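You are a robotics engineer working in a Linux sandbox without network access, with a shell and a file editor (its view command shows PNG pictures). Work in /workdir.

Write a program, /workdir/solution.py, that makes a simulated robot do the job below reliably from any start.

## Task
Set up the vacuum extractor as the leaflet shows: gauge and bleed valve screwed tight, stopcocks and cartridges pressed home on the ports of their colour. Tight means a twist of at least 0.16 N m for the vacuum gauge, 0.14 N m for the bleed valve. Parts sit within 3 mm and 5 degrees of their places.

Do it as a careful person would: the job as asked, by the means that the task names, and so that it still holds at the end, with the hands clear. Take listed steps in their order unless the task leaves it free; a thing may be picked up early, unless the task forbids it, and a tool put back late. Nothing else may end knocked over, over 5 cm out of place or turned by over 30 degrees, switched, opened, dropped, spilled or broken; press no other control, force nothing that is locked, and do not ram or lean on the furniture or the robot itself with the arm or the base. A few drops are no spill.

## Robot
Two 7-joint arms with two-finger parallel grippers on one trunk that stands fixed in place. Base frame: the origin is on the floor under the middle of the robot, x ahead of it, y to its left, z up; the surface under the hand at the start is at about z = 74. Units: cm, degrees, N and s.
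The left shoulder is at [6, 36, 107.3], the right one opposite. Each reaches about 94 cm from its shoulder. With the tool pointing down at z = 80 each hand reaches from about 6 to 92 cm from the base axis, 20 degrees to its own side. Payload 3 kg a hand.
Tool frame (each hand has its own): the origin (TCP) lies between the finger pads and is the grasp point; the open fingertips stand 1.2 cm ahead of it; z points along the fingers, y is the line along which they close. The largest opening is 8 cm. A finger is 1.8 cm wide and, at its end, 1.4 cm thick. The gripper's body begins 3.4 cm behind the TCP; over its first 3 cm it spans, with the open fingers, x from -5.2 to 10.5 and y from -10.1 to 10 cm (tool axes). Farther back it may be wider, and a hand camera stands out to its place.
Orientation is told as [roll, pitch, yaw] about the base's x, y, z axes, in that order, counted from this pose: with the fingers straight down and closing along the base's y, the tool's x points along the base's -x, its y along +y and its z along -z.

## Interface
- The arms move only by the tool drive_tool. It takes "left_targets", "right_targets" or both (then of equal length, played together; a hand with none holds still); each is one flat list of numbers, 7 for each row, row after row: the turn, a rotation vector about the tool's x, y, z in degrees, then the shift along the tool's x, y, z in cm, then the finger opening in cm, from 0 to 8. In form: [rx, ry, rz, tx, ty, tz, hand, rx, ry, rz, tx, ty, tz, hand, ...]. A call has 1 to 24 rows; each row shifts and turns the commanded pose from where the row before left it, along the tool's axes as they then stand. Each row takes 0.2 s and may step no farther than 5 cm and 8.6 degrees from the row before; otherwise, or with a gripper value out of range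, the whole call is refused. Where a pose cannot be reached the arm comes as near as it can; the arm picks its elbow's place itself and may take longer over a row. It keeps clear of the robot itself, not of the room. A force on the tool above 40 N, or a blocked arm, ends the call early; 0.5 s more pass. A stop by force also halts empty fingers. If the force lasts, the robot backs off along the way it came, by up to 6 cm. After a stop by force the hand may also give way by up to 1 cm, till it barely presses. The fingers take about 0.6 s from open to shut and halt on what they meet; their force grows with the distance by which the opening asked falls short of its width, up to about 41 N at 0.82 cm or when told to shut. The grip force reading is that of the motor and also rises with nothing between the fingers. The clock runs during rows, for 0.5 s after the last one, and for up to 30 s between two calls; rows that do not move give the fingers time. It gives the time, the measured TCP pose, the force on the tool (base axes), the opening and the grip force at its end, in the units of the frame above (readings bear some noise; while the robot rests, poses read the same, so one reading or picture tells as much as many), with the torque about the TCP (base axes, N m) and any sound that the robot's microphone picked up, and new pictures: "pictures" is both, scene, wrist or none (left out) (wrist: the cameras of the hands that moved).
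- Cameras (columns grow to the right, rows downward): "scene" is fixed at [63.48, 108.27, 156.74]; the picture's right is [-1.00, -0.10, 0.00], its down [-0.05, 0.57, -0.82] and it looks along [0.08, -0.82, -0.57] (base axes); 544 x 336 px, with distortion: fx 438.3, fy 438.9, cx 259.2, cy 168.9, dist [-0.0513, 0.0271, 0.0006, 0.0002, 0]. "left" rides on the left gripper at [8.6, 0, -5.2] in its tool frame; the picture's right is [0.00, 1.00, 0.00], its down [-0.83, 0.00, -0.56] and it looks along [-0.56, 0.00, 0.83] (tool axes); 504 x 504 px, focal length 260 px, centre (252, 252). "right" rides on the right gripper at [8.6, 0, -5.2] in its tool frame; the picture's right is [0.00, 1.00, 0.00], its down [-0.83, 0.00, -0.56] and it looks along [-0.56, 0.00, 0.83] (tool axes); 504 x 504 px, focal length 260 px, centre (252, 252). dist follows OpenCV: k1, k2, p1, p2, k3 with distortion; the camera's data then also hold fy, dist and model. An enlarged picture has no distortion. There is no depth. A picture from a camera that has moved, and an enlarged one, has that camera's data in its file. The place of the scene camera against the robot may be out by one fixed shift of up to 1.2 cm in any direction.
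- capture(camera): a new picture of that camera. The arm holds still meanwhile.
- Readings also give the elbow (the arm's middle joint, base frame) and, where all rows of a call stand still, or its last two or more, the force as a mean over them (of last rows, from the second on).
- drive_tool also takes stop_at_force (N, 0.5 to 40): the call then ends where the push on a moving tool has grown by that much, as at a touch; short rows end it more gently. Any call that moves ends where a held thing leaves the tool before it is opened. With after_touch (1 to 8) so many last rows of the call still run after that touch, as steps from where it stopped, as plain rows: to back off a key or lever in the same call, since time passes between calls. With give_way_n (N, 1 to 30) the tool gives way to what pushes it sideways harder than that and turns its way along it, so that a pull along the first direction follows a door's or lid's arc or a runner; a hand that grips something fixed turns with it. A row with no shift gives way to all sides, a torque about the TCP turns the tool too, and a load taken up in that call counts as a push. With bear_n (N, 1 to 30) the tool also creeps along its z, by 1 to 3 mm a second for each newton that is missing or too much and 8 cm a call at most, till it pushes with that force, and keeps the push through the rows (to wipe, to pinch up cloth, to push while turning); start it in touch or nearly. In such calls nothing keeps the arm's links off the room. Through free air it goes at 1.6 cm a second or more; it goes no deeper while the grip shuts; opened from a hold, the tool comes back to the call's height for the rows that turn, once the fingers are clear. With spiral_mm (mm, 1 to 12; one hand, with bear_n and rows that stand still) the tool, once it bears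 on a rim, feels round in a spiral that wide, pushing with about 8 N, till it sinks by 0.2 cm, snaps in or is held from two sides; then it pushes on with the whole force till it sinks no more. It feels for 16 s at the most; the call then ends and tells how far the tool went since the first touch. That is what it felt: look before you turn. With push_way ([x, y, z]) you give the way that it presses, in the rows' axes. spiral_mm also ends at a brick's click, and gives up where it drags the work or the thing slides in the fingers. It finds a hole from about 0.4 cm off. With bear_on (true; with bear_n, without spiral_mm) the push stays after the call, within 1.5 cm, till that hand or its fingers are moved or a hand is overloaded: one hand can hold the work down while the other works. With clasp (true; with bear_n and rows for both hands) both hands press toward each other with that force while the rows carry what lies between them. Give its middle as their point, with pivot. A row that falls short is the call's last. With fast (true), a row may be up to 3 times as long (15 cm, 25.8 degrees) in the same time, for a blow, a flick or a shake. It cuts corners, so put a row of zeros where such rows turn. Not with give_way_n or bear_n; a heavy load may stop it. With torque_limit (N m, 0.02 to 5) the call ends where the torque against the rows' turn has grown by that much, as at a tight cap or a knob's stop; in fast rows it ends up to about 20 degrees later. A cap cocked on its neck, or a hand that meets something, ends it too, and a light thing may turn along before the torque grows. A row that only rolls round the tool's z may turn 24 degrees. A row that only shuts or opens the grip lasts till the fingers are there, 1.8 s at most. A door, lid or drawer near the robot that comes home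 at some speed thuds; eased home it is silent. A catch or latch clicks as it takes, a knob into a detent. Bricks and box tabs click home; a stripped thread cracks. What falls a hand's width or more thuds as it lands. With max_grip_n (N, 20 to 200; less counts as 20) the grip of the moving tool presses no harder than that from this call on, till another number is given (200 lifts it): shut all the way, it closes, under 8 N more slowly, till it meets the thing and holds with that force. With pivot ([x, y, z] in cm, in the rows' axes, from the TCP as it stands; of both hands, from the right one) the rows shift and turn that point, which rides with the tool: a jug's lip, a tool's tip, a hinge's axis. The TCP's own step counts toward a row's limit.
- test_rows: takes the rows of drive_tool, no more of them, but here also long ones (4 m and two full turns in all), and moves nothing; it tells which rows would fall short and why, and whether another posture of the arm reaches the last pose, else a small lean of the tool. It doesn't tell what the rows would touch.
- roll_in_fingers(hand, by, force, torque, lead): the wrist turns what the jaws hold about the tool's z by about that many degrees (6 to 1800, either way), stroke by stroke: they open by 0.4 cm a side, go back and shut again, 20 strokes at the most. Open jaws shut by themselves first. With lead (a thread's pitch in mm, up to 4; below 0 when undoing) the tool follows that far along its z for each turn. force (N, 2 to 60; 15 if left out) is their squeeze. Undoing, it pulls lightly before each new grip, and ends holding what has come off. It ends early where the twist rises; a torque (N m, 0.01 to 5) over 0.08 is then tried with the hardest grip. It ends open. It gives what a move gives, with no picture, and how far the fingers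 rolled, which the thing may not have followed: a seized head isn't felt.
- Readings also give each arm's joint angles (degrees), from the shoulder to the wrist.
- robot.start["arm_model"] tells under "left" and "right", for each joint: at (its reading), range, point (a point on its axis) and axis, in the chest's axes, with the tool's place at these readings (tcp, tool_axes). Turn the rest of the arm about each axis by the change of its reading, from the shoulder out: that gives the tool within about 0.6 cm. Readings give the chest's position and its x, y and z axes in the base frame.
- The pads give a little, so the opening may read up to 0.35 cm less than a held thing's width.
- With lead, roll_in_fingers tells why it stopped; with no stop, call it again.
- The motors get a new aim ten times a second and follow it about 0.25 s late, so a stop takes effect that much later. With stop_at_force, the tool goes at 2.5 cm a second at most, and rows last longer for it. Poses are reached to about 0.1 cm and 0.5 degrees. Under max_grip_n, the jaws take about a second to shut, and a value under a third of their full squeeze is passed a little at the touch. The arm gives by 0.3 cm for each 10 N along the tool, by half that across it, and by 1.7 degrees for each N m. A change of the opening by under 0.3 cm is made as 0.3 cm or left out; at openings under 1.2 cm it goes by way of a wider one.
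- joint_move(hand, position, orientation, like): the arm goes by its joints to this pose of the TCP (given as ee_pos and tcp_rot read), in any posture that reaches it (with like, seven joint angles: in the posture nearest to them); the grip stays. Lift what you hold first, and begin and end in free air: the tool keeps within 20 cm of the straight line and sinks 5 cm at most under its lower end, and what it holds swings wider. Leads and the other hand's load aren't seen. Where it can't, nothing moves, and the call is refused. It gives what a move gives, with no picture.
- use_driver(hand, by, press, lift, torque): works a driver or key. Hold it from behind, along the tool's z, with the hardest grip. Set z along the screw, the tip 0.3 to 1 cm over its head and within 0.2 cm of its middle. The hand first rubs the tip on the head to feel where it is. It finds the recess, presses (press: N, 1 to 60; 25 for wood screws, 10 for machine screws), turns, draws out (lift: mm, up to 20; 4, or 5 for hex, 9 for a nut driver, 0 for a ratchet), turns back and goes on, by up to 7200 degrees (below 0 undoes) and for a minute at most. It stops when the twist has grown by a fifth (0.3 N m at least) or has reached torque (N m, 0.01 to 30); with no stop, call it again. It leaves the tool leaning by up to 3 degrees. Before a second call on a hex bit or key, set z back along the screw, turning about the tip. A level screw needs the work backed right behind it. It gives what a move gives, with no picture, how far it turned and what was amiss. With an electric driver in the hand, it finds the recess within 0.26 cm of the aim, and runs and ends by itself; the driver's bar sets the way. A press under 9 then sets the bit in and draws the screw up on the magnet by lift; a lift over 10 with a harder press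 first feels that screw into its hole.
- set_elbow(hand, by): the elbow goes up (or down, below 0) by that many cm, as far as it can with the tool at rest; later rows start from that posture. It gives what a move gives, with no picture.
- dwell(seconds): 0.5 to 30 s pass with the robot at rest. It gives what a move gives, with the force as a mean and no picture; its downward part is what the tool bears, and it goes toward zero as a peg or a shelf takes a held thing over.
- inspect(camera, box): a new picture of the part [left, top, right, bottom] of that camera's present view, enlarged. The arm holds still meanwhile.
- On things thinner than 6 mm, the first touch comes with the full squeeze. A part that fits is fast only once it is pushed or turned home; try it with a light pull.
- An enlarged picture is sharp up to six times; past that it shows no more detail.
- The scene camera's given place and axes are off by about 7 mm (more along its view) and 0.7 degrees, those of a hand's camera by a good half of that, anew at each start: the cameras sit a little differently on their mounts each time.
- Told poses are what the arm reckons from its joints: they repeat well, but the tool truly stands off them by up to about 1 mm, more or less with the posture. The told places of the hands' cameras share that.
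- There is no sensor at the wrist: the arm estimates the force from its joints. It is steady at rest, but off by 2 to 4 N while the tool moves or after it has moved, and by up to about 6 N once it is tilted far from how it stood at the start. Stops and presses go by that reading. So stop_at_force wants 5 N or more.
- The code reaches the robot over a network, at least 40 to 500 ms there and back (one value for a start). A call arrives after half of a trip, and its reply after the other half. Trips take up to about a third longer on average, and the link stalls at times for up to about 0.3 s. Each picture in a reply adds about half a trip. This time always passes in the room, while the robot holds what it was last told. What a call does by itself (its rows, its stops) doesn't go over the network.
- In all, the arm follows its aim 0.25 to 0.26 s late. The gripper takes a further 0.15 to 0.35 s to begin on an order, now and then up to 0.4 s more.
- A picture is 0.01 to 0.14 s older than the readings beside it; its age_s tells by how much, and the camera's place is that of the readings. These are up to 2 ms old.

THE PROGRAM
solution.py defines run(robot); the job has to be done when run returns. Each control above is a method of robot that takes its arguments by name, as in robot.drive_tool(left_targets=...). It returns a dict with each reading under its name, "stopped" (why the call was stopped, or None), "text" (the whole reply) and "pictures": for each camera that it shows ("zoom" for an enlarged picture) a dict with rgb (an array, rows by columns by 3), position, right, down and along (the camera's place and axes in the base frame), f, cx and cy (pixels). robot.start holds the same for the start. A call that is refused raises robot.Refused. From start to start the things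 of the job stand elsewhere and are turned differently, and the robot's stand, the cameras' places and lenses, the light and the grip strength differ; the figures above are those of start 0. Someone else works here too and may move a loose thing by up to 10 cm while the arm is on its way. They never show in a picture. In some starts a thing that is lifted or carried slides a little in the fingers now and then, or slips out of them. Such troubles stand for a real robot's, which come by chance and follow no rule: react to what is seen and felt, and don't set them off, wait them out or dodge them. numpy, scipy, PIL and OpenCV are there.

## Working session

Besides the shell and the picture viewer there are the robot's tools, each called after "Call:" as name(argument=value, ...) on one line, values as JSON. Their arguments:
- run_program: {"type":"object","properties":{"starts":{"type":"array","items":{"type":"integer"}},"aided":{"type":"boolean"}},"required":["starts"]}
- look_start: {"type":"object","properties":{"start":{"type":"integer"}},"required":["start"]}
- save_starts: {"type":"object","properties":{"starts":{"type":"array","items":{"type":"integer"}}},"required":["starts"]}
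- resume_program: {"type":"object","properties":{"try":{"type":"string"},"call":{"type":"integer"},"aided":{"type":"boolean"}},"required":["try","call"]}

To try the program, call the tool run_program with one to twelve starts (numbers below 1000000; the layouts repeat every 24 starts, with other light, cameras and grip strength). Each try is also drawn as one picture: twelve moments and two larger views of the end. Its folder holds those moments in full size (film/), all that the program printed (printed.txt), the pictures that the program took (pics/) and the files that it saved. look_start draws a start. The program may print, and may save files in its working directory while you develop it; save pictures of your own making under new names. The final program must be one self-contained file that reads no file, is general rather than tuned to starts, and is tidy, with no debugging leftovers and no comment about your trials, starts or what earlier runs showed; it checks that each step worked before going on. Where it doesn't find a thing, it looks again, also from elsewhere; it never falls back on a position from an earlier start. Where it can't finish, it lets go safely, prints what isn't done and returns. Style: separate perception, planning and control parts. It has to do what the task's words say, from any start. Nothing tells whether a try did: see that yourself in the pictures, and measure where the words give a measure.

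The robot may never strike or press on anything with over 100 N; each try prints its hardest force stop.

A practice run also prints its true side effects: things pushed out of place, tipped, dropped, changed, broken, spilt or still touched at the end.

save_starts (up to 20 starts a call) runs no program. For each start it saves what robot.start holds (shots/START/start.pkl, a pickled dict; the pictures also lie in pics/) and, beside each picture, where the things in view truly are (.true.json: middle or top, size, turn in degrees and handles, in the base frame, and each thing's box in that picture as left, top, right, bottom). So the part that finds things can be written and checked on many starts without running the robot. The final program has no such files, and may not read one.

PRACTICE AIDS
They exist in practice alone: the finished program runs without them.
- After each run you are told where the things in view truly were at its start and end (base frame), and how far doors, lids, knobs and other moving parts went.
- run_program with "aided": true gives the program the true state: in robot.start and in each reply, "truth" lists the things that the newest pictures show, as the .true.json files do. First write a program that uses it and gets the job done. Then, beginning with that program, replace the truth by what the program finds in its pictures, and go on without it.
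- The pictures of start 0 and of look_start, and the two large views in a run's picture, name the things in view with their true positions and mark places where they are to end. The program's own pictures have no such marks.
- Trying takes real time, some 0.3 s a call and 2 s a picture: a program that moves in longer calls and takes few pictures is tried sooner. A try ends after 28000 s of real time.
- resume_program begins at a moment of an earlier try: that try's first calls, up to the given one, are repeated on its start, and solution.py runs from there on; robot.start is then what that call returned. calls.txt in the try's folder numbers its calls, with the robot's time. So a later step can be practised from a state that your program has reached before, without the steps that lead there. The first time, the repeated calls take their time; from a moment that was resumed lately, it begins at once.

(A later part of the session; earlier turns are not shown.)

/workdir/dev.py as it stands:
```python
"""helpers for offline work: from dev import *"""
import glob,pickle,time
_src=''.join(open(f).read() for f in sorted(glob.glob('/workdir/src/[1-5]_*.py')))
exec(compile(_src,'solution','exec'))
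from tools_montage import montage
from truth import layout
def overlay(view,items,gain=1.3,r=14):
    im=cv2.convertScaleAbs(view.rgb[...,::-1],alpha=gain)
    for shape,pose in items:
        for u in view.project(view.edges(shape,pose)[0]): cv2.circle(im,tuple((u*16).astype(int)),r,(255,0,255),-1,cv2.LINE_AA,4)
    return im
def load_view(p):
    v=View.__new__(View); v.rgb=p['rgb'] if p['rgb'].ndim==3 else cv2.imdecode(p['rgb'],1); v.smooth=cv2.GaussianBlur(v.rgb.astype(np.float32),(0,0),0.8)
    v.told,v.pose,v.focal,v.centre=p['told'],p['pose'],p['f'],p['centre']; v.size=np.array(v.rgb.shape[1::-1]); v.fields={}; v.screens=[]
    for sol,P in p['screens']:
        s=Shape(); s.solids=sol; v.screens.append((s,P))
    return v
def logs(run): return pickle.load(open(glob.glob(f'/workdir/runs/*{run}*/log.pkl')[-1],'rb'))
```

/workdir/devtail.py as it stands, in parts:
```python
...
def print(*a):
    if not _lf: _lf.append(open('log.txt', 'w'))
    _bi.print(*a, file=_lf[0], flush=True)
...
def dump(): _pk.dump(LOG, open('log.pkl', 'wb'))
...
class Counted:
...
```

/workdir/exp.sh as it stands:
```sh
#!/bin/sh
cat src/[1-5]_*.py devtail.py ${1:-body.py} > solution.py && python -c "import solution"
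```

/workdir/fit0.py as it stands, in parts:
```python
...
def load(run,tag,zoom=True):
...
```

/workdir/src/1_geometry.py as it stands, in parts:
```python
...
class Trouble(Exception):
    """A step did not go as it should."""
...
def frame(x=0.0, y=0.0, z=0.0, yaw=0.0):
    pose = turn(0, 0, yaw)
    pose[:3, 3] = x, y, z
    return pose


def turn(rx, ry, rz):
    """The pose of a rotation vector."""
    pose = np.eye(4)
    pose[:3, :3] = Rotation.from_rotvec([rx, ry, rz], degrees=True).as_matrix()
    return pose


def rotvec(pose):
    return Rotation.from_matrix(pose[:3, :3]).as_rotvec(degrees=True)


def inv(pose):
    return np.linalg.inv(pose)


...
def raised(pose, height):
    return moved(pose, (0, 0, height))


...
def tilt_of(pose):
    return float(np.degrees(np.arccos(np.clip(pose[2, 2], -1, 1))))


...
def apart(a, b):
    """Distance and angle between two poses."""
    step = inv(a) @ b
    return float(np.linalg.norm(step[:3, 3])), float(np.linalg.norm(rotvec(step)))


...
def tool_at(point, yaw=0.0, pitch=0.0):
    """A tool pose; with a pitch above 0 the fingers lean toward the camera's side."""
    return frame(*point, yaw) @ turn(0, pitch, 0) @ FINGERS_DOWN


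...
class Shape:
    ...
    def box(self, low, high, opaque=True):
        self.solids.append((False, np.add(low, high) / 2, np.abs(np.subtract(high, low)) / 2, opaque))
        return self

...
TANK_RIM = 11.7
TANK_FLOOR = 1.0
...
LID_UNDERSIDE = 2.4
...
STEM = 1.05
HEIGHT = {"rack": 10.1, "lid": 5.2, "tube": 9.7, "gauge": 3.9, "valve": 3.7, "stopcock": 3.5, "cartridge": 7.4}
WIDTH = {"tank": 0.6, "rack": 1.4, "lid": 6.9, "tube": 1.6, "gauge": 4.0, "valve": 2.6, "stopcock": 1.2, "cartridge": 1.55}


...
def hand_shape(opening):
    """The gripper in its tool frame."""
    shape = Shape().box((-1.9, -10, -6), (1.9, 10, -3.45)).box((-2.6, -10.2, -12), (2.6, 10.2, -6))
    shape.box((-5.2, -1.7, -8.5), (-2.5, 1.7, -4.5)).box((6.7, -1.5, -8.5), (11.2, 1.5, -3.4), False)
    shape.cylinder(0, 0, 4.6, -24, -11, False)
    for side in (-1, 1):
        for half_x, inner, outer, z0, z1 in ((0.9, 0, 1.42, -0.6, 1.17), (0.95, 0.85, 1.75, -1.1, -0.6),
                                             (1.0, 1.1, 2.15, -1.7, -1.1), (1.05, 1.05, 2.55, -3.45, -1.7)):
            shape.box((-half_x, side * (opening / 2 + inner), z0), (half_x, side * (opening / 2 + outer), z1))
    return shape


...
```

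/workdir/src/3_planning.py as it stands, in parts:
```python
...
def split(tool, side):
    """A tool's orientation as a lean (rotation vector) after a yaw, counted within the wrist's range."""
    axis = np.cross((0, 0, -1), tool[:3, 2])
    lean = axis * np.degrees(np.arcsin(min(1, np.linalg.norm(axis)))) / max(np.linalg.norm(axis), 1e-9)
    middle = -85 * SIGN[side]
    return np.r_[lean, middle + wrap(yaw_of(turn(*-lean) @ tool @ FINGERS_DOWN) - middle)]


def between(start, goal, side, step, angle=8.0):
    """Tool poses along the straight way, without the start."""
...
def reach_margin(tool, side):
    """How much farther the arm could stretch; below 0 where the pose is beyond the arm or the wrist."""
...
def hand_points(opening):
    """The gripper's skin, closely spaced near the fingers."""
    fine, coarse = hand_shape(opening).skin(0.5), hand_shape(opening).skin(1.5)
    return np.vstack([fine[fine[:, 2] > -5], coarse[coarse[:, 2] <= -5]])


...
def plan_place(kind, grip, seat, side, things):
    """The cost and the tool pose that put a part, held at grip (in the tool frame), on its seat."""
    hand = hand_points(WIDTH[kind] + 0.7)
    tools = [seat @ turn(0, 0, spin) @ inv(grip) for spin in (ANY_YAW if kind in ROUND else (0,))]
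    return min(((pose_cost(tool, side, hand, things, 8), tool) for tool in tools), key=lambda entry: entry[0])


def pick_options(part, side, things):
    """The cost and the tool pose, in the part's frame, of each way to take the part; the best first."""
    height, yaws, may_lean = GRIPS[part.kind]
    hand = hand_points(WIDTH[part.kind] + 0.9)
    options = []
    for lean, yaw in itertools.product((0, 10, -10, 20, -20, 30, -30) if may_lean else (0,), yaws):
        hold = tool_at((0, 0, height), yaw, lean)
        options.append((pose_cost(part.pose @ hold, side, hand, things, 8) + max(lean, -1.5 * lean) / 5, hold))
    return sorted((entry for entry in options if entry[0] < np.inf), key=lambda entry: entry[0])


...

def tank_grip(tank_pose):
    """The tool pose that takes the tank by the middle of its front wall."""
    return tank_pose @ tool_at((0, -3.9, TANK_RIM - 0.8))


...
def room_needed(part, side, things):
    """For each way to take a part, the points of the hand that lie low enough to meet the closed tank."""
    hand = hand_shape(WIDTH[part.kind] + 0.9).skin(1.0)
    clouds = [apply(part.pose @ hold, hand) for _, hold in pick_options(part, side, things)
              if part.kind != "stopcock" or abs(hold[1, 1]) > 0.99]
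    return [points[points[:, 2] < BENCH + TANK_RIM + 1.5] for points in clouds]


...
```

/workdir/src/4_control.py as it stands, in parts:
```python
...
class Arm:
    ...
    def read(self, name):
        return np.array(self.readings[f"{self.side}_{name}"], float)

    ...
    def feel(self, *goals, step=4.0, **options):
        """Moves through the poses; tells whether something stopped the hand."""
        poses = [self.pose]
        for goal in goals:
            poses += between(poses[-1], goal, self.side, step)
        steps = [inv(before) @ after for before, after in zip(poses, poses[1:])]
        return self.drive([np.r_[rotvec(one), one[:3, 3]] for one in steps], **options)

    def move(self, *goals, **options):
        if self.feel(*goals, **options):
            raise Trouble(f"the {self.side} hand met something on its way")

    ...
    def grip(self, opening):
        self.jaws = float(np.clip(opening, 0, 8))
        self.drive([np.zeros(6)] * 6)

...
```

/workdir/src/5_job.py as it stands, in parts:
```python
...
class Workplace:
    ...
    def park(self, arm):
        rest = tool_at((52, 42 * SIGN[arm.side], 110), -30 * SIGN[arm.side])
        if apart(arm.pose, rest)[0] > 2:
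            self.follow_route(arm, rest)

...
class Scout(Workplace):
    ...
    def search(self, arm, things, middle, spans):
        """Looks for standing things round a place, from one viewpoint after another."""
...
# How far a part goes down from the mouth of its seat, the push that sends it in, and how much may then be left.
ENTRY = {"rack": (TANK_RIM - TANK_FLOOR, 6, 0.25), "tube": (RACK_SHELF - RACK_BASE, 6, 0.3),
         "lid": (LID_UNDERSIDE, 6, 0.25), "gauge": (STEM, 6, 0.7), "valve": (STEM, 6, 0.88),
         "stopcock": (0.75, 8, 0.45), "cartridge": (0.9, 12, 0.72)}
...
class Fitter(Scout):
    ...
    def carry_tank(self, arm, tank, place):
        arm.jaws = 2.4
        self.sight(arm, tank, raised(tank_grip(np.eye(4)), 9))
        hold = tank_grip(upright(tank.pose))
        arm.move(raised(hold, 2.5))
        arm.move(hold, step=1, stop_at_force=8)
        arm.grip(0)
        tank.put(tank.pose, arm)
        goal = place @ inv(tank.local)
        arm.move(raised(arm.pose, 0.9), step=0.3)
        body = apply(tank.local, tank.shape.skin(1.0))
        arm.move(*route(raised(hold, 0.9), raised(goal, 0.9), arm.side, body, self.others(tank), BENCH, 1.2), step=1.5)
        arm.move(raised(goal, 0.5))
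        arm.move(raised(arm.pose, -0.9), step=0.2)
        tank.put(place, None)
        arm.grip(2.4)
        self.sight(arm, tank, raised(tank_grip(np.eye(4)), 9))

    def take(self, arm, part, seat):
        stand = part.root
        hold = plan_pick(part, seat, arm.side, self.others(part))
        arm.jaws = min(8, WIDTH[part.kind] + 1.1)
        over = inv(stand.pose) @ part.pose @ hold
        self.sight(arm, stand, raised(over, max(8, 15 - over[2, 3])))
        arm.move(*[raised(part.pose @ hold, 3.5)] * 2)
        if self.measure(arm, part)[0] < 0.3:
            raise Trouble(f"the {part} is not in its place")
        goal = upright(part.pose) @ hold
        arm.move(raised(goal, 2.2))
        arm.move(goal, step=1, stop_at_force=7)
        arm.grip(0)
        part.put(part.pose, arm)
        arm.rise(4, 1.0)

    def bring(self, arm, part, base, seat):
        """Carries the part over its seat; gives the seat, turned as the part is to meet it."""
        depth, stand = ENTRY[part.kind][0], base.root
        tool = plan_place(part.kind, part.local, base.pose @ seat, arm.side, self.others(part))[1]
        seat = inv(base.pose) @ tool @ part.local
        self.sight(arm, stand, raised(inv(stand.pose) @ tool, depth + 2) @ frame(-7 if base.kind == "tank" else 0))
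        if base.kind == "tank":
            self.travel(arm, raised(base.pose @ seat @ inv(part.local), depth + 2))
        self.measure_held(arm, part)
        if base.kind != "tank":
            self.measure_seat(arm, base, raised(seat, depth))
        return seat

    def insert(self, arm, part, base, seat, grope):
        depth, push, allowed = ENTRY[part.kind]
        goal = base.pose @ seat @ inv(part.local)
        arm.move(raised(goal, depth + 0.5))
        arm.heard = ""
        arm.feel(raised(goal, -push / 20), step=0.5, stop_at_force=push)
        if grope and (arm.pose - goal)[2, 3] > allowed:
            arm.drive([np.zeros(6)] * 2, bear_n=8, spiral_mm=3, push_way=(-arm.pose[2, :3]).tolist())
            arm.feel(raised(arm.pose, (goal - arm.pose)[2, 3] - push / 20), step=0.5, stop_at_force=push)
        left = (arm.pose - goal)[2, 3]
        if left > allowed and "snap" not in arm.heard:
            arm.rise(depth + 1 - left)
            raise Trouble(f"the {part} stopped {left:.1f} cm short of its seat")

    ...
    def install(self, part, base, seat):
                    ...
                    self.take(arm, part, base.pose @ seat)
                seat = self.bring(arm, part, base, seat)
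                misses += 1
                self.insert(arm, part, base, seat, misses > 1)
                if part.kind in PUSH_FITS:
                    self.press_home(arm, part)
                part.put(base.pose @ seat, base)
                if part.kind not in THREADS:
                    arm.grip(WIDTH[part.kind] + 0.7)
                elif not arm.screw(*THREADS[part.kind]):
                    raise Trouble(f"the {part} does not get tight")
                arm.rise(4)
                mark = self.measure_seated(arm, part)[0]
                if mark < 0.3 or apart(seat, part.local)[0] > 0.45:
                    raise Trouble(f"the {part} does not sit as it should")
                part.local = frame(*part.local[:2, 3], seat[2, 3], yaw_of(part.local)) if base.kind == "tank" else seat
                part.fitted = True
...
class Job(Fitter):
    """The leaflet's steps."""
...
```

View /workdir/tmp/m.png

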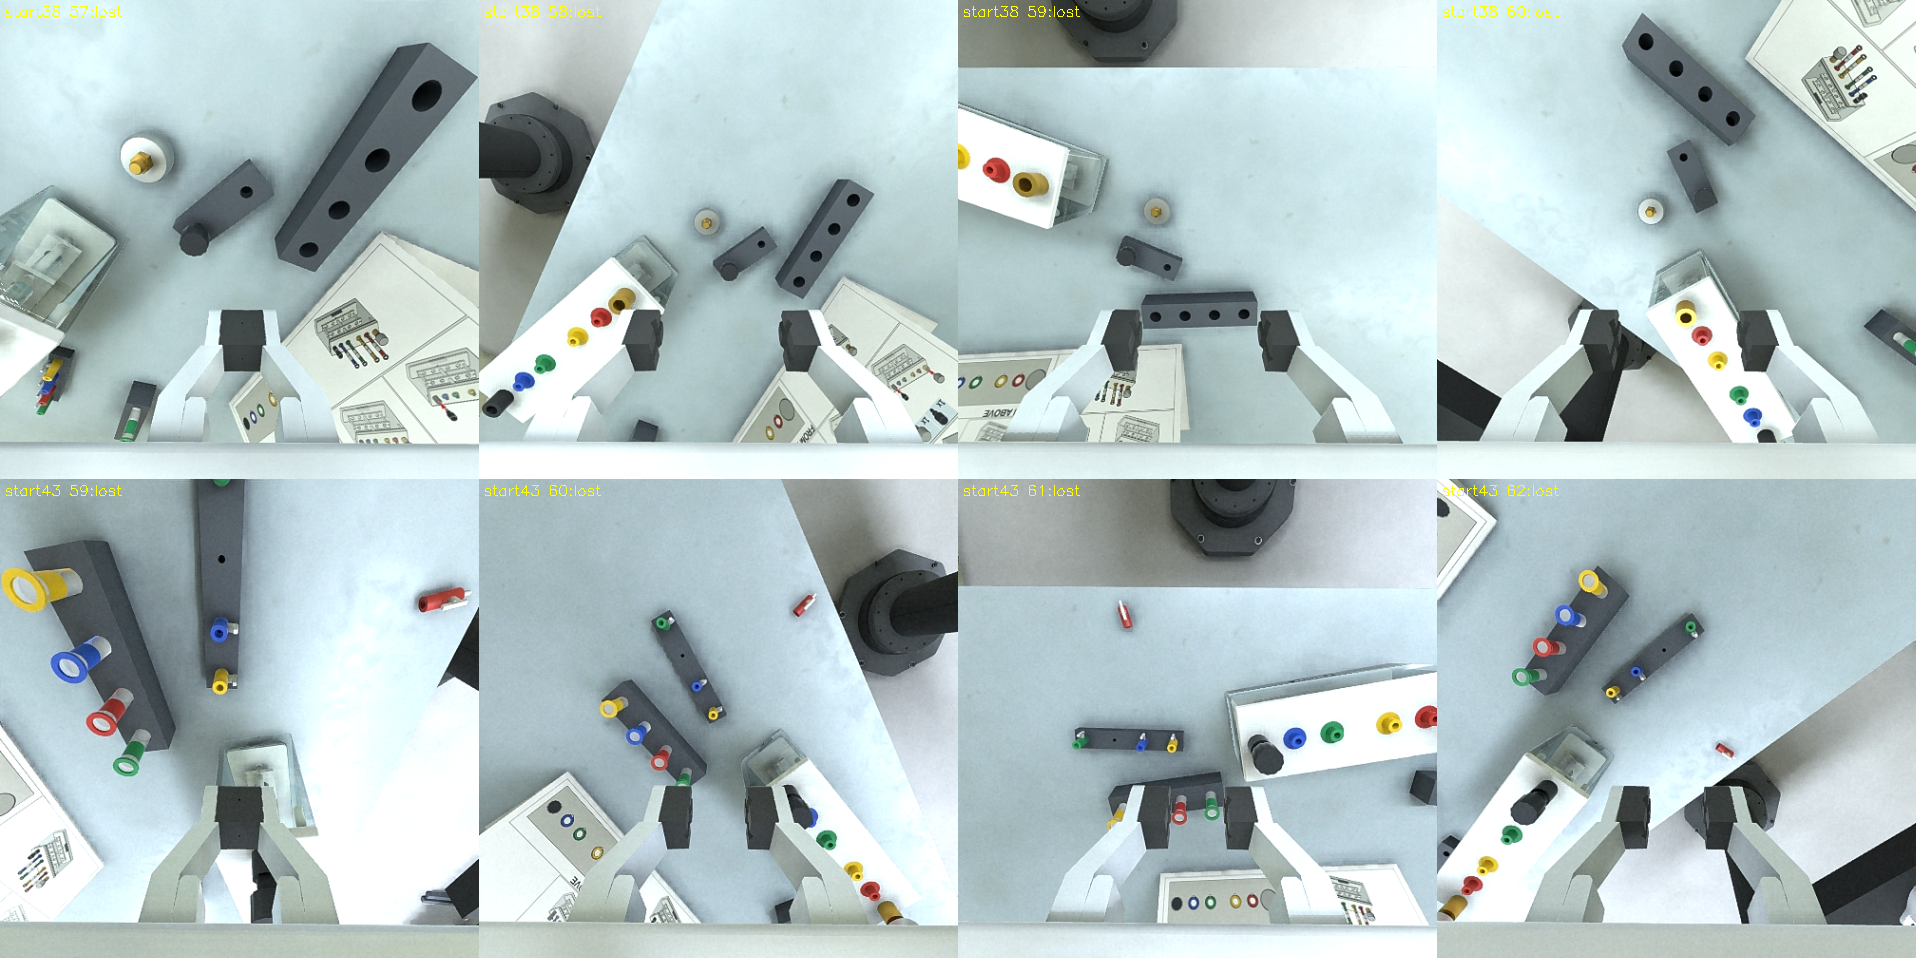

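View /workdir/start0/pics/000_scene.png

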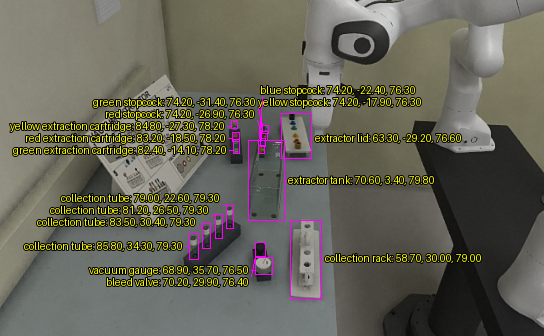

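```bash
cd /workdir && grep -B4 -A2 "met something" runs/020_start41/printed.txt | cut -c1-300; grep -B5 "gauge stopped" runs/020_start31/printed.txt | cut -c1-220; grep -h -E "stopped [0-9.]+ cm short" runs/020_*/printed.txt | sort | uniq -c; python - <<'E'
import pickle,glob
S=pickle.load(open('shots/0/start.pkl','rb')) if glob.glob('shots/0') else pickle.load(open(glob.glob('shots/*/start.pkl')[0],'rb'))
print(S['arm_model']['left'])
E
grep -l test_rows runs/*/calls.txt
```

```text
== yellow stopcock call 217 t 594 real 775 cpu 56
  [67] locate stopcock holder 0.82 (74.19 -18.64 74.00 | yaw -94.13 tilt 0.01) change [-0.01 -0.1  -0.02] rot [-0.   -0.01 -0.01]
  [68] measure yellow stopcock 0.83 (74.67 -11.91 74.64 | yaw -94.93 tilt 0.10) change [ 0.   -0.    0.01] rot [ 0.1  -0.01 -0.8 ]
    drive {'stop_at_force': 7}  call 223 t 602.9 [74.68, -11.95, 78.66] [0.2, -0.1, 84.8] F [-0.8, -1.2, 1.5] Tz 0.16 o 2.33 0.3 stopped in row 3 (right hand): the force on the tool changed by as much as was asked; the commanded pose now l snap
the right hand met something on its way
!! recover call 223 t 602.9 [74.68, -11.95, 78.66] [0.2, -0.1, 84.8] F [-0.8, -1.2, 1.5] Tz 0.16 o 2.33 0.3 stopped in row 3 (right hand): the force on the tool changed by as much as was asked; the commanded pose now l snap
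== recover yellow stopcock call 223 t 603 real 784 cpu 57
  [61] locate tank 0.69 (67.94 6.05 74.01 | yaw -71.01 tilt 0.07) change [ 0.04 -0.03  0.03] rot [-0.03 -0.06 -0.91]
  [62] measure_held gauge 0.61 (64.35 15.70 90.42 | yaw -71.25 tilt 0.23) change [-0.02 -0.04 -0.02] rot [-0.03 -0.01  0.03]
  [63] measure_seat lid 0.42 (67.62 5.86 83.31 | yaw -72.06 tilt 0.07) change [-0.01 -0.12 -0.  ] rot [-0.   -0.    0.04]
    drive {'stop_at_force': 6}  call 211 t 479.7 [64.37, 15.79, 91.24] [-0.1, 0.0, -61.8] F [-0.8, -0.6, -2.3] Tz -0.16 o 3.89 42.3 stopped in row 3 (left hand): the force on the tool changed by as much as was asked; the
    inserted (0.02 -0.03 2.04 | yaw 0.30 tilt 0.31) lean 0 yaw -62 o 3.89
the gauge stopped 0.8 cm short of its seat
      1 the gauge stopped 0.8 cm short of its seat
      1 the lid stopped 0.6 cm short of its seat
      1 the lid stopped 2.1 cm short of its seat
      3 the lid stopped 2.2 cm short of its seat
      1 the rack stopped 10.3 cm short of its seat
      2 the rack stopped 10.7 cm short of its seat
      1 the rack stopped 8.6 cm short of its seat
      1 the tube stopped 4.9 cm short of its seat
      1 the tube stopped 5.0 cm short of its seat
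      1 the tube stopped 5.1 cm short of its seat
      1 the tube stopped 5.8 cm short of its seat
      2 the tube stopped 5.9 cm short of its seat
      1 the tube stopped 6.0 cm short of its seat
{'at': [14.73, 0.52, 4.83, 117.58, -0.06, 61.9, 19.57], 'range': [[-164.0, 164.0], [-99.0, 99.0], [-164.0, 164.0], [6.0, 174.0], [-164.0, 164.0], [-33.0, 179.0], [-209.0, 119.0]], 'point': [[6.0, 36.0, 0.0], [6.0, 36.0, 0.0], [6.28, 35.93, 31.6], [14.05, 33.17, 31.52], [49.63, 20.52, 20.72], [49.63, 20.52, 20.72], [57.92, 17.57, 10.02]], 'axis': [[0.0, 0.0, -1.0], [0.2542, 0.9672, 0.0], [-0.0088, 0.0023, -1.0], [0.3347, 0.9423, -0.0008], [-0.8312, 0.2956, 0.4709], [0.3352, 0.9422, 0.0001], [-0.0001, -0.0001, 1.0]], 'slides': [False, False, False, False, False, False, False], 'tcp': [57.92, 17.57, 0.02], 'tool_axes': [[-1.0, 0.0002, -0.0001], [0.0002, 1.0, 0.0001], [0.0001, 0.0001, -1.0]]}
```

```bash
cd /workdir && python - <<'E'
s=open('src/3_planning.py').read()
s=s.replace("""    lean = axis * np.degrees(np.arcsin(min(1, np.linalg.norm(axis)))) / max(np.linalg.norm(axis), 1e-9)
""","""    lean = axis * (180 - tilt_of(tool)) / max(np.linalg.norm(axis), 1e-9)
""")
open('src/3_planning.py','w').write(s)
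E
cat > tmp/b_rows.py <<'E'

def run(robot):
    J = Job(Counted(robot)); arm = J.arms['right']; out = []
    J.park(J.arms['left'])
    arm.move(tool_at((62, -15, 105), 30))
    for point in ((66, 2, 91), (62, -30, 76), (80, -22, 82)):
      for lean in (45, 60, 80):
        for cam in (1, -1):
          for yaw in range(0, 360, 45):
            goal = tool_at(point, yaw, cam * lean)
            poses = [arm.pose] + between(arm.pose, raised(goal, 8), 'right', 30, 20) + [goal]
            rows = [float(v) for a, b in zip(poses, poses[1:]) for v in (*rotvec(inv(a) @ b), *(inv(a) @ b)[:3, 3], 4)]
            t = _time.time()
            r = robot.test_rows(right_targets=rows)
            out.append((point, lean * cam, yaw, round(reach_margin(goal, 'right'), 1), len(poses) - 1, {k: v for k, v in r.items() if k != 'pictures'}, _time.time() - t))
    _pk.dump(out, open('rows.pkl', 'wb'))
E
./exp.sh tmp/b_rows.py
```

```text
(no output)
```

Call:
run_program(starts=[0])

```text
start 0: the program ran to its end; ended at 19 s after 146 calls; force stops 0; side effects: none; picture: runs/021_start0/film.png
truly, at the start (base frame, cm): extractor tank middle [70.6, 3.4, 79.8], turned -91.0 degrees; collection rack middle [58.7, 30.0, 79.0], turned -90.0 degrees; collection tube middle [85.8, 34.3, 79.3], turned -120.0 degrees; collection tube middle [83.5, 30.4, 79.3], turned -120.0 degrees; collection tube middle [81.2, 26.5, 79.3], turned -120.0 degrees; collection tube middle [79.0, 22.6, 79.3], turned -120.0 degrees; extractor lid middle [63.3, -29.2, 76.6], turned -83.0 degrees; vacuum gauge middle [68.9, 35.7, 76.5], turned -78.0 degrees; bleed valve middle [70.2, 29.9, 76.4], turned -78.0 degrees; red stopcock middle [74.2, -26.9, 76.3], turned -90.0 degrees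; yellow stopcock middle [74.2, -17.9, 76.3], turned -90.0 degrees; green stopcock middle [74.2, -31.4, 76.3], turned -90.0 degrees; blue stopcock middle [74.2, -22.4, 76.3], turned -90.0 degrees; red extraction cartridge middle [83.2, -18.5, 78.2], turned -80.0 degrees; yellow extraction cartridge middle [84.8, -27.3, 78.2], turned -80.0 degrees; green extraction cartridge middle [82.4, -14.1, 78.2], turned -80.0 degrees
truly, at the end (base frame, cm): extractor tank middle [70.6, 3.4, 79.8], turned -91.0 degrees; collection rack middle [58.7, 30.0, 79.0], turned -90.0 degrees; collection tube middle [85.8, 34.3, 79.3], turned -120.0 degrees; collection tube middle [83.5, 30.4, 79.3], turned -120.0 degrees; collection tube middle [81.2, 26.5, 79.3], turned -120.0 degrees; collection tube middle [79.0, 22.6, 79.3], turned -120.0 degrees; extractor lid middle [63.3, -29.2, 76.6], turned -83.0 degrees; vacuum gauge middle [68.9, 35.7, 76.5], turned -78.0 degrees; bleed valve middle [70.2, 29.9, 76.4], turned -78.0 degrees; red stopcock middle [74.2, -26.9, 76.3], turned -90.0 degrees; yellow stopcock middle [74.2, -17.9, 76.3], turned -90.0 degrees; green stopcock middle [74.2, -31.4, 76.3], turned -90.0 degrees; blue stopcock middle [74.2, -22.4, 76.3], turned -90.0 degrees; red extraction cartridge middle [83.2, -18.5, 78.2], turned -80.0 degrees; yellow extraction cartridge middle [84.8, -27.3, 78.2], turned -80.0 degrees; green extraction cartridge middle [82.4, -14.1, 78.2], turned -80.0 degrees
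```

```bash
cd /workdir && python - <<'E'
import pickle,re
o=pickle.load(open('runs/021_start0/rows.pkl','rb'))
print(o[0][5].keys(), sum(x[6] for x in o)/len(o))
seen=set()
for x in o:
    k=re.sub(r'[-0-9.]+','#',x[5]['text'])[:140]
    if k not in seen and len(seen)<4: seen.add(k); print(x[:5],{k:str(v)[:500] for k,v in x[5].items()})
E
```

```text
dict_keys(['stopped', 'text', 'right hand would fall short']) 0.41260456211037105
((66, 2, 91), 45, 0, np.float64(-5.1), 4) {'stopped': 'None', 'text': 'right hand would fall short: row 3, 4 (row 3: the arm is stretched; short by 4.8 cm and 14.0 degrees; no clear posture reaches the last pose from here; it does with the tool turned by [15.0, -21.0, -15.0] degrees about the base axes)', 'right hand would fall short': 'row 3, 4 (row 3: the arm is stretched; short by 4.8 cm and 14.0 degrees; no clear posture reaches the last pose from here; it does with the tool turned by [15.0, -21.0, -15.0] degrees about the base axes)'}
((66, 2, 91), 45, 135, np.float64(11.4), 7) {'stopped': 'None', 'text': 'every row is in reach', 'every row is in reach': ''}
((66, 2, 91), -45, 180, np.float64(-5.1), 9) {'stopped': 'None', 'text': 'right hand would fall short: row 7, 8, 9 (row 7: the arm is stretched; short by 2.4 cm and 20.0 degrees; no clear posture reaches the last pose from here; it does with the tool turned by [15.0, -21.0, -15.0] degrees about the base axes)', 'right hand would fall short': 'row 7, 8, 9 (row 7: the arm is stretched; short by 2.4 cm and 20.0 degrees; no clear posture reaches the last pose from here; it does with the tool turned by [15.0, -21.0, -15.0] degrees about the base axes)'}
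((66, 2, 91), -45, 225, np.float64(-7.3), 11) {'stopped': 'None', 'text': 'right hand would fall short: row 8, 9, 10, 11 (row 8: the arm is stretched; short by 1.9 cm and 20.0 degrees; no clear posture reaches the last pose from here)', 'right hand would fall short': 'row 8, 9, 10, 11 (row 8: the arm is stretched; short by 1.9 cm and 20.0 degrees; no clear posture reaches the last pose from here)'}
```

```bash
cd /workdir && python - <<'E'
import pickle,re,itertools
o=pickle.load(open('runs/021_start0/rows.pkl','rb'))
for k,g in itertools.groupby(o,lambda x:x[:2]):
    s=''
    for x in g:
        t=x[5]['text']; m=re.search(r'\(row \d+: (.*?);',t)
        why='OK' if 'every' in t else m.group(1).replace('the arm is ','').replace(' is at its limit','')[:14]
        s+=' %d:%s(%.0f)'%(x[2],why,x[3])
    print(k,s)
print({re.search(r'\(row \d+: (.*?);',x[5]['text']).group(1) for x in o if 'every' not in x[5]['text']})
E
```

```text
((66, 2, 91), 45)  0:stretched(-5) 45:stretched(-7) 90:stretched(-0) 135:OK(11) 180:OK(18) 225:OK(-0) 270:OK(-10) 315:OK(4)
((66, 2, 91), -45)  0:OK(13) 45:OK(21) 90:OK(16) 135:OK(5) 180:stretched(-5) 225:stretched(-7) 270:joint 7 at its(-17) 315:OK(-3)
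((66, 2, 91), 60)  0:stretched(-9) 45:stretched(-12) 90:stretched(-3) 135:OK(11) 180:OK(19) 225:OK(-1) 270:OK(-10) 315:OK(3)
((66, 2, 91), -60)  0:OK(13) 45:OK(22) 90:OK(17) 135:OK(3) 180:stretched(-9) 225:stretched(-12) 270:stretched(-18) 315:OK(-4)
((66, 2, 91), 80)  0:stretched(-14) 45:stretched(-17) 90:stretched(-6) 135:OK(10) 180:OK(20) 225:joint 2, 5 at (-1) 270:OK(-9) 315:OK(1)
((66, 2, 91), -80)  0:OK(12) 45:OK(21) 90:OK(16) 135:OK(1) 180:stretched(-14) 225:stretched(-17) 270:stretched(-18) 315:OK(-5)
((62, -30, 76), 45)  0:OK(6) 45:OK(9) 90:OK(19) 135:OK(27) 180:OK(8) 225:OK(-12) 270:OK(-0) 315:OK(12)
((62, -30, 76), -45)  0:OK(24) 45:OK(29) 90:OK(22) 135:OK(12) 180:OK(6) 225:OK(-5) 270:OK(-10) 315:OK(5)
((62, -30, 76), 60)  0:OK(1) 45:OK(5) 90:OK(16) 135:OK(28) 180:joint 5 at its(8) 225:OK(-13) 270:OK(1) 315:OK(7)
((62, -30, 76), -60)  0:joint 5, 7 at (24) 45:OK(29) 90:OK(20) 135:OK(7) 180:OK(1) 225:OK(-5) 270:OK(-11) 315:OK(4)
((62, -30, 76), 80)  0:stretched(-6) 45:stretched(-1) 90:OK(12) 135:OK(26) 180:joint 5 at its(8) 225:OK(-14) 270:OK(2) 315:OK(2)
((62, -30, 76), -80)  0:joint 5, 7 at (24) 45:OK(28) 90:OK(16) 135:OK(2) 180:stretched(-6) 225:joint 7 at its(-5) 270:OK(-12) 315:joint 2, 7 at (3)
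((80, -22, 82), 45)  0:stretched(-12) 45:stretched(-9) 90:OK(0) 135:OK(11) 180:OK(9) 225:OK(-9) 270:OK(-3) 315:stretched(-5)
((80, -22, 82), -45)  0:OK(15) 45:OK(14) 90:OK(6) 135:stretched(-5) 180:stretched(-12) 225:stretched(-9) 270:OK(-10) 315:OK(5)
((80, -22, 82), 60)  0:stretched(-17) 45:stretched(-14) 90:stretched(-2) 135:OK(11) 180:OK(10) 225:OK(-10) 270:OK(-2) 315:stretched(-9)
((80, -22, 82), -60)  0:OK(15) 45:OK(14) 90:OK(5) 135:stretched(-9) 180:stretched(-17) 225:stretched(-14) 270:stretched(-11) 315:OK(4)
((80, -22, 82), 80)  0:stretched(-23) 45:stretched(-19) 90:stretched(-4) 135:OK(10) 180:OK(10) 225:OK(-10) 270:OK(-2) 315:stretched(-13)
((80, -22, 82), -80)  0:joint 5, 7 at (14) 45:OK(14) 90:OK(3) 135:stretched(-13) 180:stretched(-23) 225:stretched(-19) 270:stretched(-12) 315:OK(3)
{'joint 5, 7 at its end (1 is at the shoulder)', 'joint 2, 7 at its end (1 is at the shoulder)', 'the arm is stretched', 'joint 5 at its end (1 is at the shoulder)', 'joint 2, 5 at its end (1 is at the shoulder)', 'joint 7 at its end (1 is at the shoulder)'}
```

```bash
cd /workdir && python - <<'E'
def sub(f,*pairs):
    s=open(f).read()
    for a,b in zip(pairs[::2],pairs[1::2]):
        assert s.count(a)==1,(f,a,s.count(a))
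        s=s.replace(a,b)
    open(f,'w').write(s)
open('sub.py','w').write('''def sub(f,*pairs):
    f='/workdir/'+f; s=open(f).read()
    for a,b in zip(pairs[::2],pairs[1::2]):
        assert s.count(a)==1,(f,a,s.count(a))
        s=s.replace(a,b)
    open(f,'w').write(s)
def between(f,start,end,new):
    f='/workdir/'+f; s=open(f).read(); i=s.index(start); j=s.index(end,i) if end else len(s)
    open(f,'w').write(s[:i]+new+s[j:])
''')
sub('src/1_geometry.py',
'''HEIGHT = {"rack": 10.1, "lid": 5.2, "tube": 9.7, "gauge": 3.9, "valve": 3.7, "stopcock": 3.5, "cartridge": 7.4}
WIDTH = {"tank": 0.6, "rack": 1.4, "lid": 6.9, "tube": 1.6, "gauge": 4.0, "valve": 2.6, "stopcock": 1.2, "cartridge": 1.55}
''','''# The width of each thing where it is gripped, and the opening with which the fingers pass over it.
WIDTH = {"tank": 0.6, "rack": 1.4, "lid": 6.9, "tube": 1.6, "gauge": 4.0, "valve": 2.6, "stopcock": 1.2,
         "cartridge": 1.55}
OPENING = {"tank": 2.4, "rack": 2.5, "lid": 7.9, "tube": 2.5, "gauge": 5.0, "valve": 3.6, "stopcock": 2.1,
           "cartridge": 3.0}
''',
".box((6.7, -1.5, -8.5), (11.2, 1.5, -3.4), False)",".box((6.9, -1.5, -8.5), (11.2, 1.5, -4.2), False)")
sub('src/3_planning.py',
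"hand_points(WIDTH[kind] + 0.7)","hand_points(OPENING[kind])",
"hand_points(WIDTH[part.kind] + 0.9)","hand_points(OPENING[part.kind])",
"hand_shape(WIDTH[part.kind] + 0.9)","hand_shape(OPENING[part.kind])",
'''def tank_grip(''','''def corner_first(mouth):
    """Poses that lead a long part into the tank one corner first, along the two walls at that corner."""
    corner = frame(11.4, 3.5, 0)
    stages = ((-0.3, -0.3, 0.6, -7, 3), (-0.3, -0.3, -0.45, -7, 3), (0.22, -0.3, -0.45, -7, 3),
              (0.22, -0.3, -0.45, -7, 0), (0.22, 0.2, -0.45, -7, 0), (0.22, 0.2, -0.45, 0, 0),
              (0.22, 0.2, -0.6, 0, 0), (0, 0, -1.0, 0, 0))
    return [mouth @ frame(x, y, z) @ corner @ turn(roll, pitch, 0) @ inv(corner) for x, y, z, roll, pitch in stages]


def tank_grip(''')
sub('src/5_job.py',
"arm.jaws = 2.4","arm.jaws = OPENING[\"tank\"]",
"arm.grip(2.4)","arm.grip(OPENING[\"tank\"])",
"arm.jaws = min(8, WIDTH[part.kind] + 1.1)","arm.jaws = OPENING[part.kind]",
"arm.grip(WIDTH[part.kind] + 0.7)","arm.grip(OPENING[part.kind])",
"""        arm.move(goal, step=1, stop_at_force=7)
""","""        if arm.feel(goal, step=1, stop_at_force=7) and apart(arm.pose, goal)[0] > 0.25:
            raise Trouble(f"the fingers met the {part} too early")
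""",
"""        arm.move(raised(goal, depth + 0.5))
        arm.heard = ""
""","""        if base.kind == "tank":
            way = [pose @ inv(part.local) for pose in corner_first(raised(base.pose @ seat, depth))]
            arm.move(way[0])
            arm.feel(*(tool for tool in way for _ in range(2)), step=0.3, stop_at_force=22)
        else:
            arm.move(raised(goal, depth + 0.5))
        arm.heard = ""
""",
"if grope and (arm","if grope and base.kind != \"tank\" and (arm",
'''ENTRY = {"rack": (TANK_RIM - TANK_FLOOR, 6, 0.25)''','''ENTRY = {"rack": (TANK_RIM - TANK_FLOOR, 8, 0.25)''',
'''"lid": (LID_UNDERSIDE, 6, 0.25)''','''"lid": (LID_UNDERSIDE, 10, 0.25)''')
E
grep -n "HEIGHT" src/*.py; cat t_plan.py; time python t_plan.py | tail -26 | cut -c1-200
```

```text
from dev import *
import sys
from multiprocessing import Pool
names=dict(rack='rack',lid='lid',tubes='tube holder',fittings='fitting holder',stopcocks='stopcock holder',cartridges='cartridge holder',tank='tank')
def one(s):
    B={names[k]:Thing(names[k],frame(v[0],v[1],74,v[2])) for k,v in layout(s).items()}
    for n,st in STOCK.items():
        for k,a in st: Thing(k,B[n].pose@frame(*a),B[n])
    roots=list(B.values()); tank=B['tank']; rack,lid=B['rack'],B['lid']
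    allt=lambda p:[t for r in roots if r.carrier is None for t in r.family if t not in p.family]
    out=[]; t0=time.time()
    def draw():
        P=plan_tank(tank,allt(tank)); m=min(reach_margin(tool_at(apply(P,(x,0,22)),-60*SIGN[side]),side) for side,x in(("right",PORTS[0]),("left",BOSSES["valve"])))
        out.append('T(%.0f %.0f %.0f d%.0f m%.1f)'%(P[0,3],P[1,3],yaw_of(P),apart(P,tank.pose)[0],m)); tank.pose=P
    def do(p,seat,car):
        side=SIDE[p.kind]; seat=car.pose@seat
        try:
            h=plan_pick(p,seat,side,allt(p)); c,tl=plan_place(p.kind,inv(h),seat,side,allt(p))
            cl=min(clearance(apply(p.pose@h,hand_shape(WIDTH[p.kind]+.9).skin()),allt(p)),clearance(apply(tl,hand_shape(WIDTH[p.kind]+.7).skin()),allt(p)))
            l=np.linalg.norm(split(p.pose@h,side)[:3]); m=min(reach_margin(p.pose@h,side),reach_margin(raised(tl,8),side))
            out.append(p.kind[0]+('%d'%(yaw_of(h@FINGERS_DOWN).__round__()) if p.kind=='stopcock' else '')+('/%.0f'%l if l>1 else '')+('(m%.1f)'%m if m<2 else '')+('(c%.2f)'%cl if cl<.3 else ''))
        except Trouble: out.append(p.kind+' FAIL')
        p.put(seat,car)
    draw(); do(rack,frame(0,0,1),tank)
    for p,x in zip(sorted(B['tube holder'].load,key=lambda t:-reach_margin(tool_at(t.pose[:3,3]),'left')),sorted(PORTS,key=abs)): do(p,frame(x,0,.4),rack)
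    draw(); do(lid,frame(0,0,9.3),tank)
    for p in list(B['fitting holder'].load): do(p,frame(BOSSES[p.kind],0,4.15),lid)
    L=list(B['stopcock holder'].load)
    for i,x in zip((1,3,0,2),PORTS): do(L[i],frame(x,0,3.65),lid)
    L=list(B['cartridge holder'].load)
    for i,x in zip((2,0,3,1),PORTS): do(L[i],frame(x,0,6.25),lid)
    return '%d %s %.0fs'%(s,' '.join(out),time.time()-t0)
with Pool(4) as P: print('\n'.join(P.map(one,range(24))))
0 T(69 2 -90 d2 m2.9) r t t t t/10 T(69 2 -90 d0 m2.9) l g v s180(c0.24) s180 s-120 s180(c0.24) c/10 c/10 c/10 c/10 17s
1 T(79 7 -98 d0 m-9.0) r t t/10 t/10 t/20 T(60 8 -80 d19 m6.9) l g v s180 s60 s180 s180(c0.24) c/10 c/10 c/10 c/10 35s
2 T(64 4 -110 d12 m4.1) r t t t t T(64 4 -110 d0 m4.1) l g v s180(c0.24) s180 s120 s180(c0.24) c/20 c/10 c/20 c/10 17s
3 T(65 10 -70 d10 m3.0) r t t t/10 t/10 T(65 10 -70 d0 m3.0) l g v s180(c0.24) s120 s180 s180(c0.24) c/10 c/10 c c 18s
4 T(68 3 -80 d10 m3.0) r t t t t T(68 3 -80 d0 m3.0) l g v s180(c0.24) s180 s60 s180 c/10 c c/10 c 18s
5 T(66 4 -110 d10 m2.5) r t t t t T(65 4 -110 d1 m3.3) l g v s180(c0.24) s120 s120 s180(c0.24) c/10 c/20 c/10 c/20 20s
6 T(68 5 -80 d8 m2.9) r t/10 t/10 t/10 t/10 T(68 5 -80 d0 m2.9) l g v s180(c0.24) s180 s120 s180(c0.24) c/10 c/30 c/10 c/20 17s
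7 T(68 6 -70 d2 m3.3) r t/10 t/10 t/10 t/10 T(68 6 -70 d0 m3.3) l g v s180(c0.24) s60 s120 s180(c0.24) c/10 c/10 c c 16s
8 T(69 2 -90 d8 m2.9) r t t t t/10 T(69 2 -90 d0 m2.9) l g v s180(c0.24) s120 s60 s180(c0.24) c/10 c c/10 c 19s
9 T(68 5 -80 d5 m2.9) r t t t t T(68 5 -80 d0 m2.9) l g v s180(c0.24) s180 s180(c0.24) s180 c/10 c c c 17s
10 T(67 8 -70 d11 m2.8) r t t t t/10 T(67 8 -70 d0 m2.8) l g v s180 s120 s120 s180(c0.24) c/10 c/10 c/20 c/10 19s
11 T(68 5 -70 d12 m2.9) r t t t t T(68 5 -70 d0 m2.9) l g v s180 s180 s180 s180 c/10 c/20 c c/10 15s
12 T(67 2 -110 d13 m2.9) r t/10 t/10 t/10 t/20 T(67 2 -110 d0 m2.9) l g v s180 s180 s180(c0.24) s180 c/10 c c/10 c 15s
13 T(75 2 -90 d2 m-2.1) r t t t/10 t/10 T(58 13 -90 d20 m3.9) l g v s180 s120 s120 s180(c0.24) c c/20 c c/10 27s
14 T(63 5 -110 d15 m4.3) r t/10 t/10 t/10 t/10 T(63 5 -110 d0 m4.3) l g v s180 s180 s180 s180 c c c c 17s
15 T(68 2 -100 d4 m2.8) r t t t/10 t/10 T(68 2 -100 d0 m2.8) l g v s180(c0.24) s120 s180 s180(c0.24) c/10 c/30(m1.1) c/10 c/30 14s
16 T(66 9 -70 d7 m2.9) r t t t/10 t/10 T(66 9 -70 d0 m2.9) l g v s180(c0.24) s180 s180 s180 c/30 c/10 c/30 c/20 13s
17 T(67 5 -70 d8 m3.7) r t t t t T(67 5 -70 d0 m3.7) l g v s180(c0.24) s120 s180 s180(c0.24) c c c c 18s
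18 T(68 3 -80 d9 m3.0) r t t t/10 t/10 T(68 3 -80 d0 m3.0) l g v s180 s120 s120 s180 c/10 c/20(m1.6) c/10 c/20 15s
19 T(68 5 -80 d4 m2.9) r t t t t T(68 5 -80 d0 m2.9) l g v s180(c0.24) s180 s60 s180(c0.24) c/10 c/10 c/10 c/10 19s
20 T(68 5 -80 d10 m2.9) r t/10 t/10 t/10 t/20 T(68 5 -80 d0 m2.9) l g v s180(c0.24) s120 s60 s180(c0.24) c/10 c c c 16s
21 T(64 6 -110 d8 m2.9) r t t t/10 t/20 T(64 6 -110 d0 m2.9) l g v s180 s180 s180 s180 c/10 c/30(m1.9) c c/20 13s
22 T(68 5 -70 d8 m2.9) r t t t t/10 T(68 5 -70 d0 m2.9) l g v s180 s120 s120 s180(c0.24) c/20 c/20(m1.5) c/10 c/20 18s
23 T(68 5 -70 d11 m2.9) r t t t t/10 T(68 5 -70 d0 m2.9) l g v s180 s120 s180 s180(c0.24) c/10 c/30 c/10 c/20 8s
real	1m49.285s
user	3m35.433s
sys	0m0.456s
```

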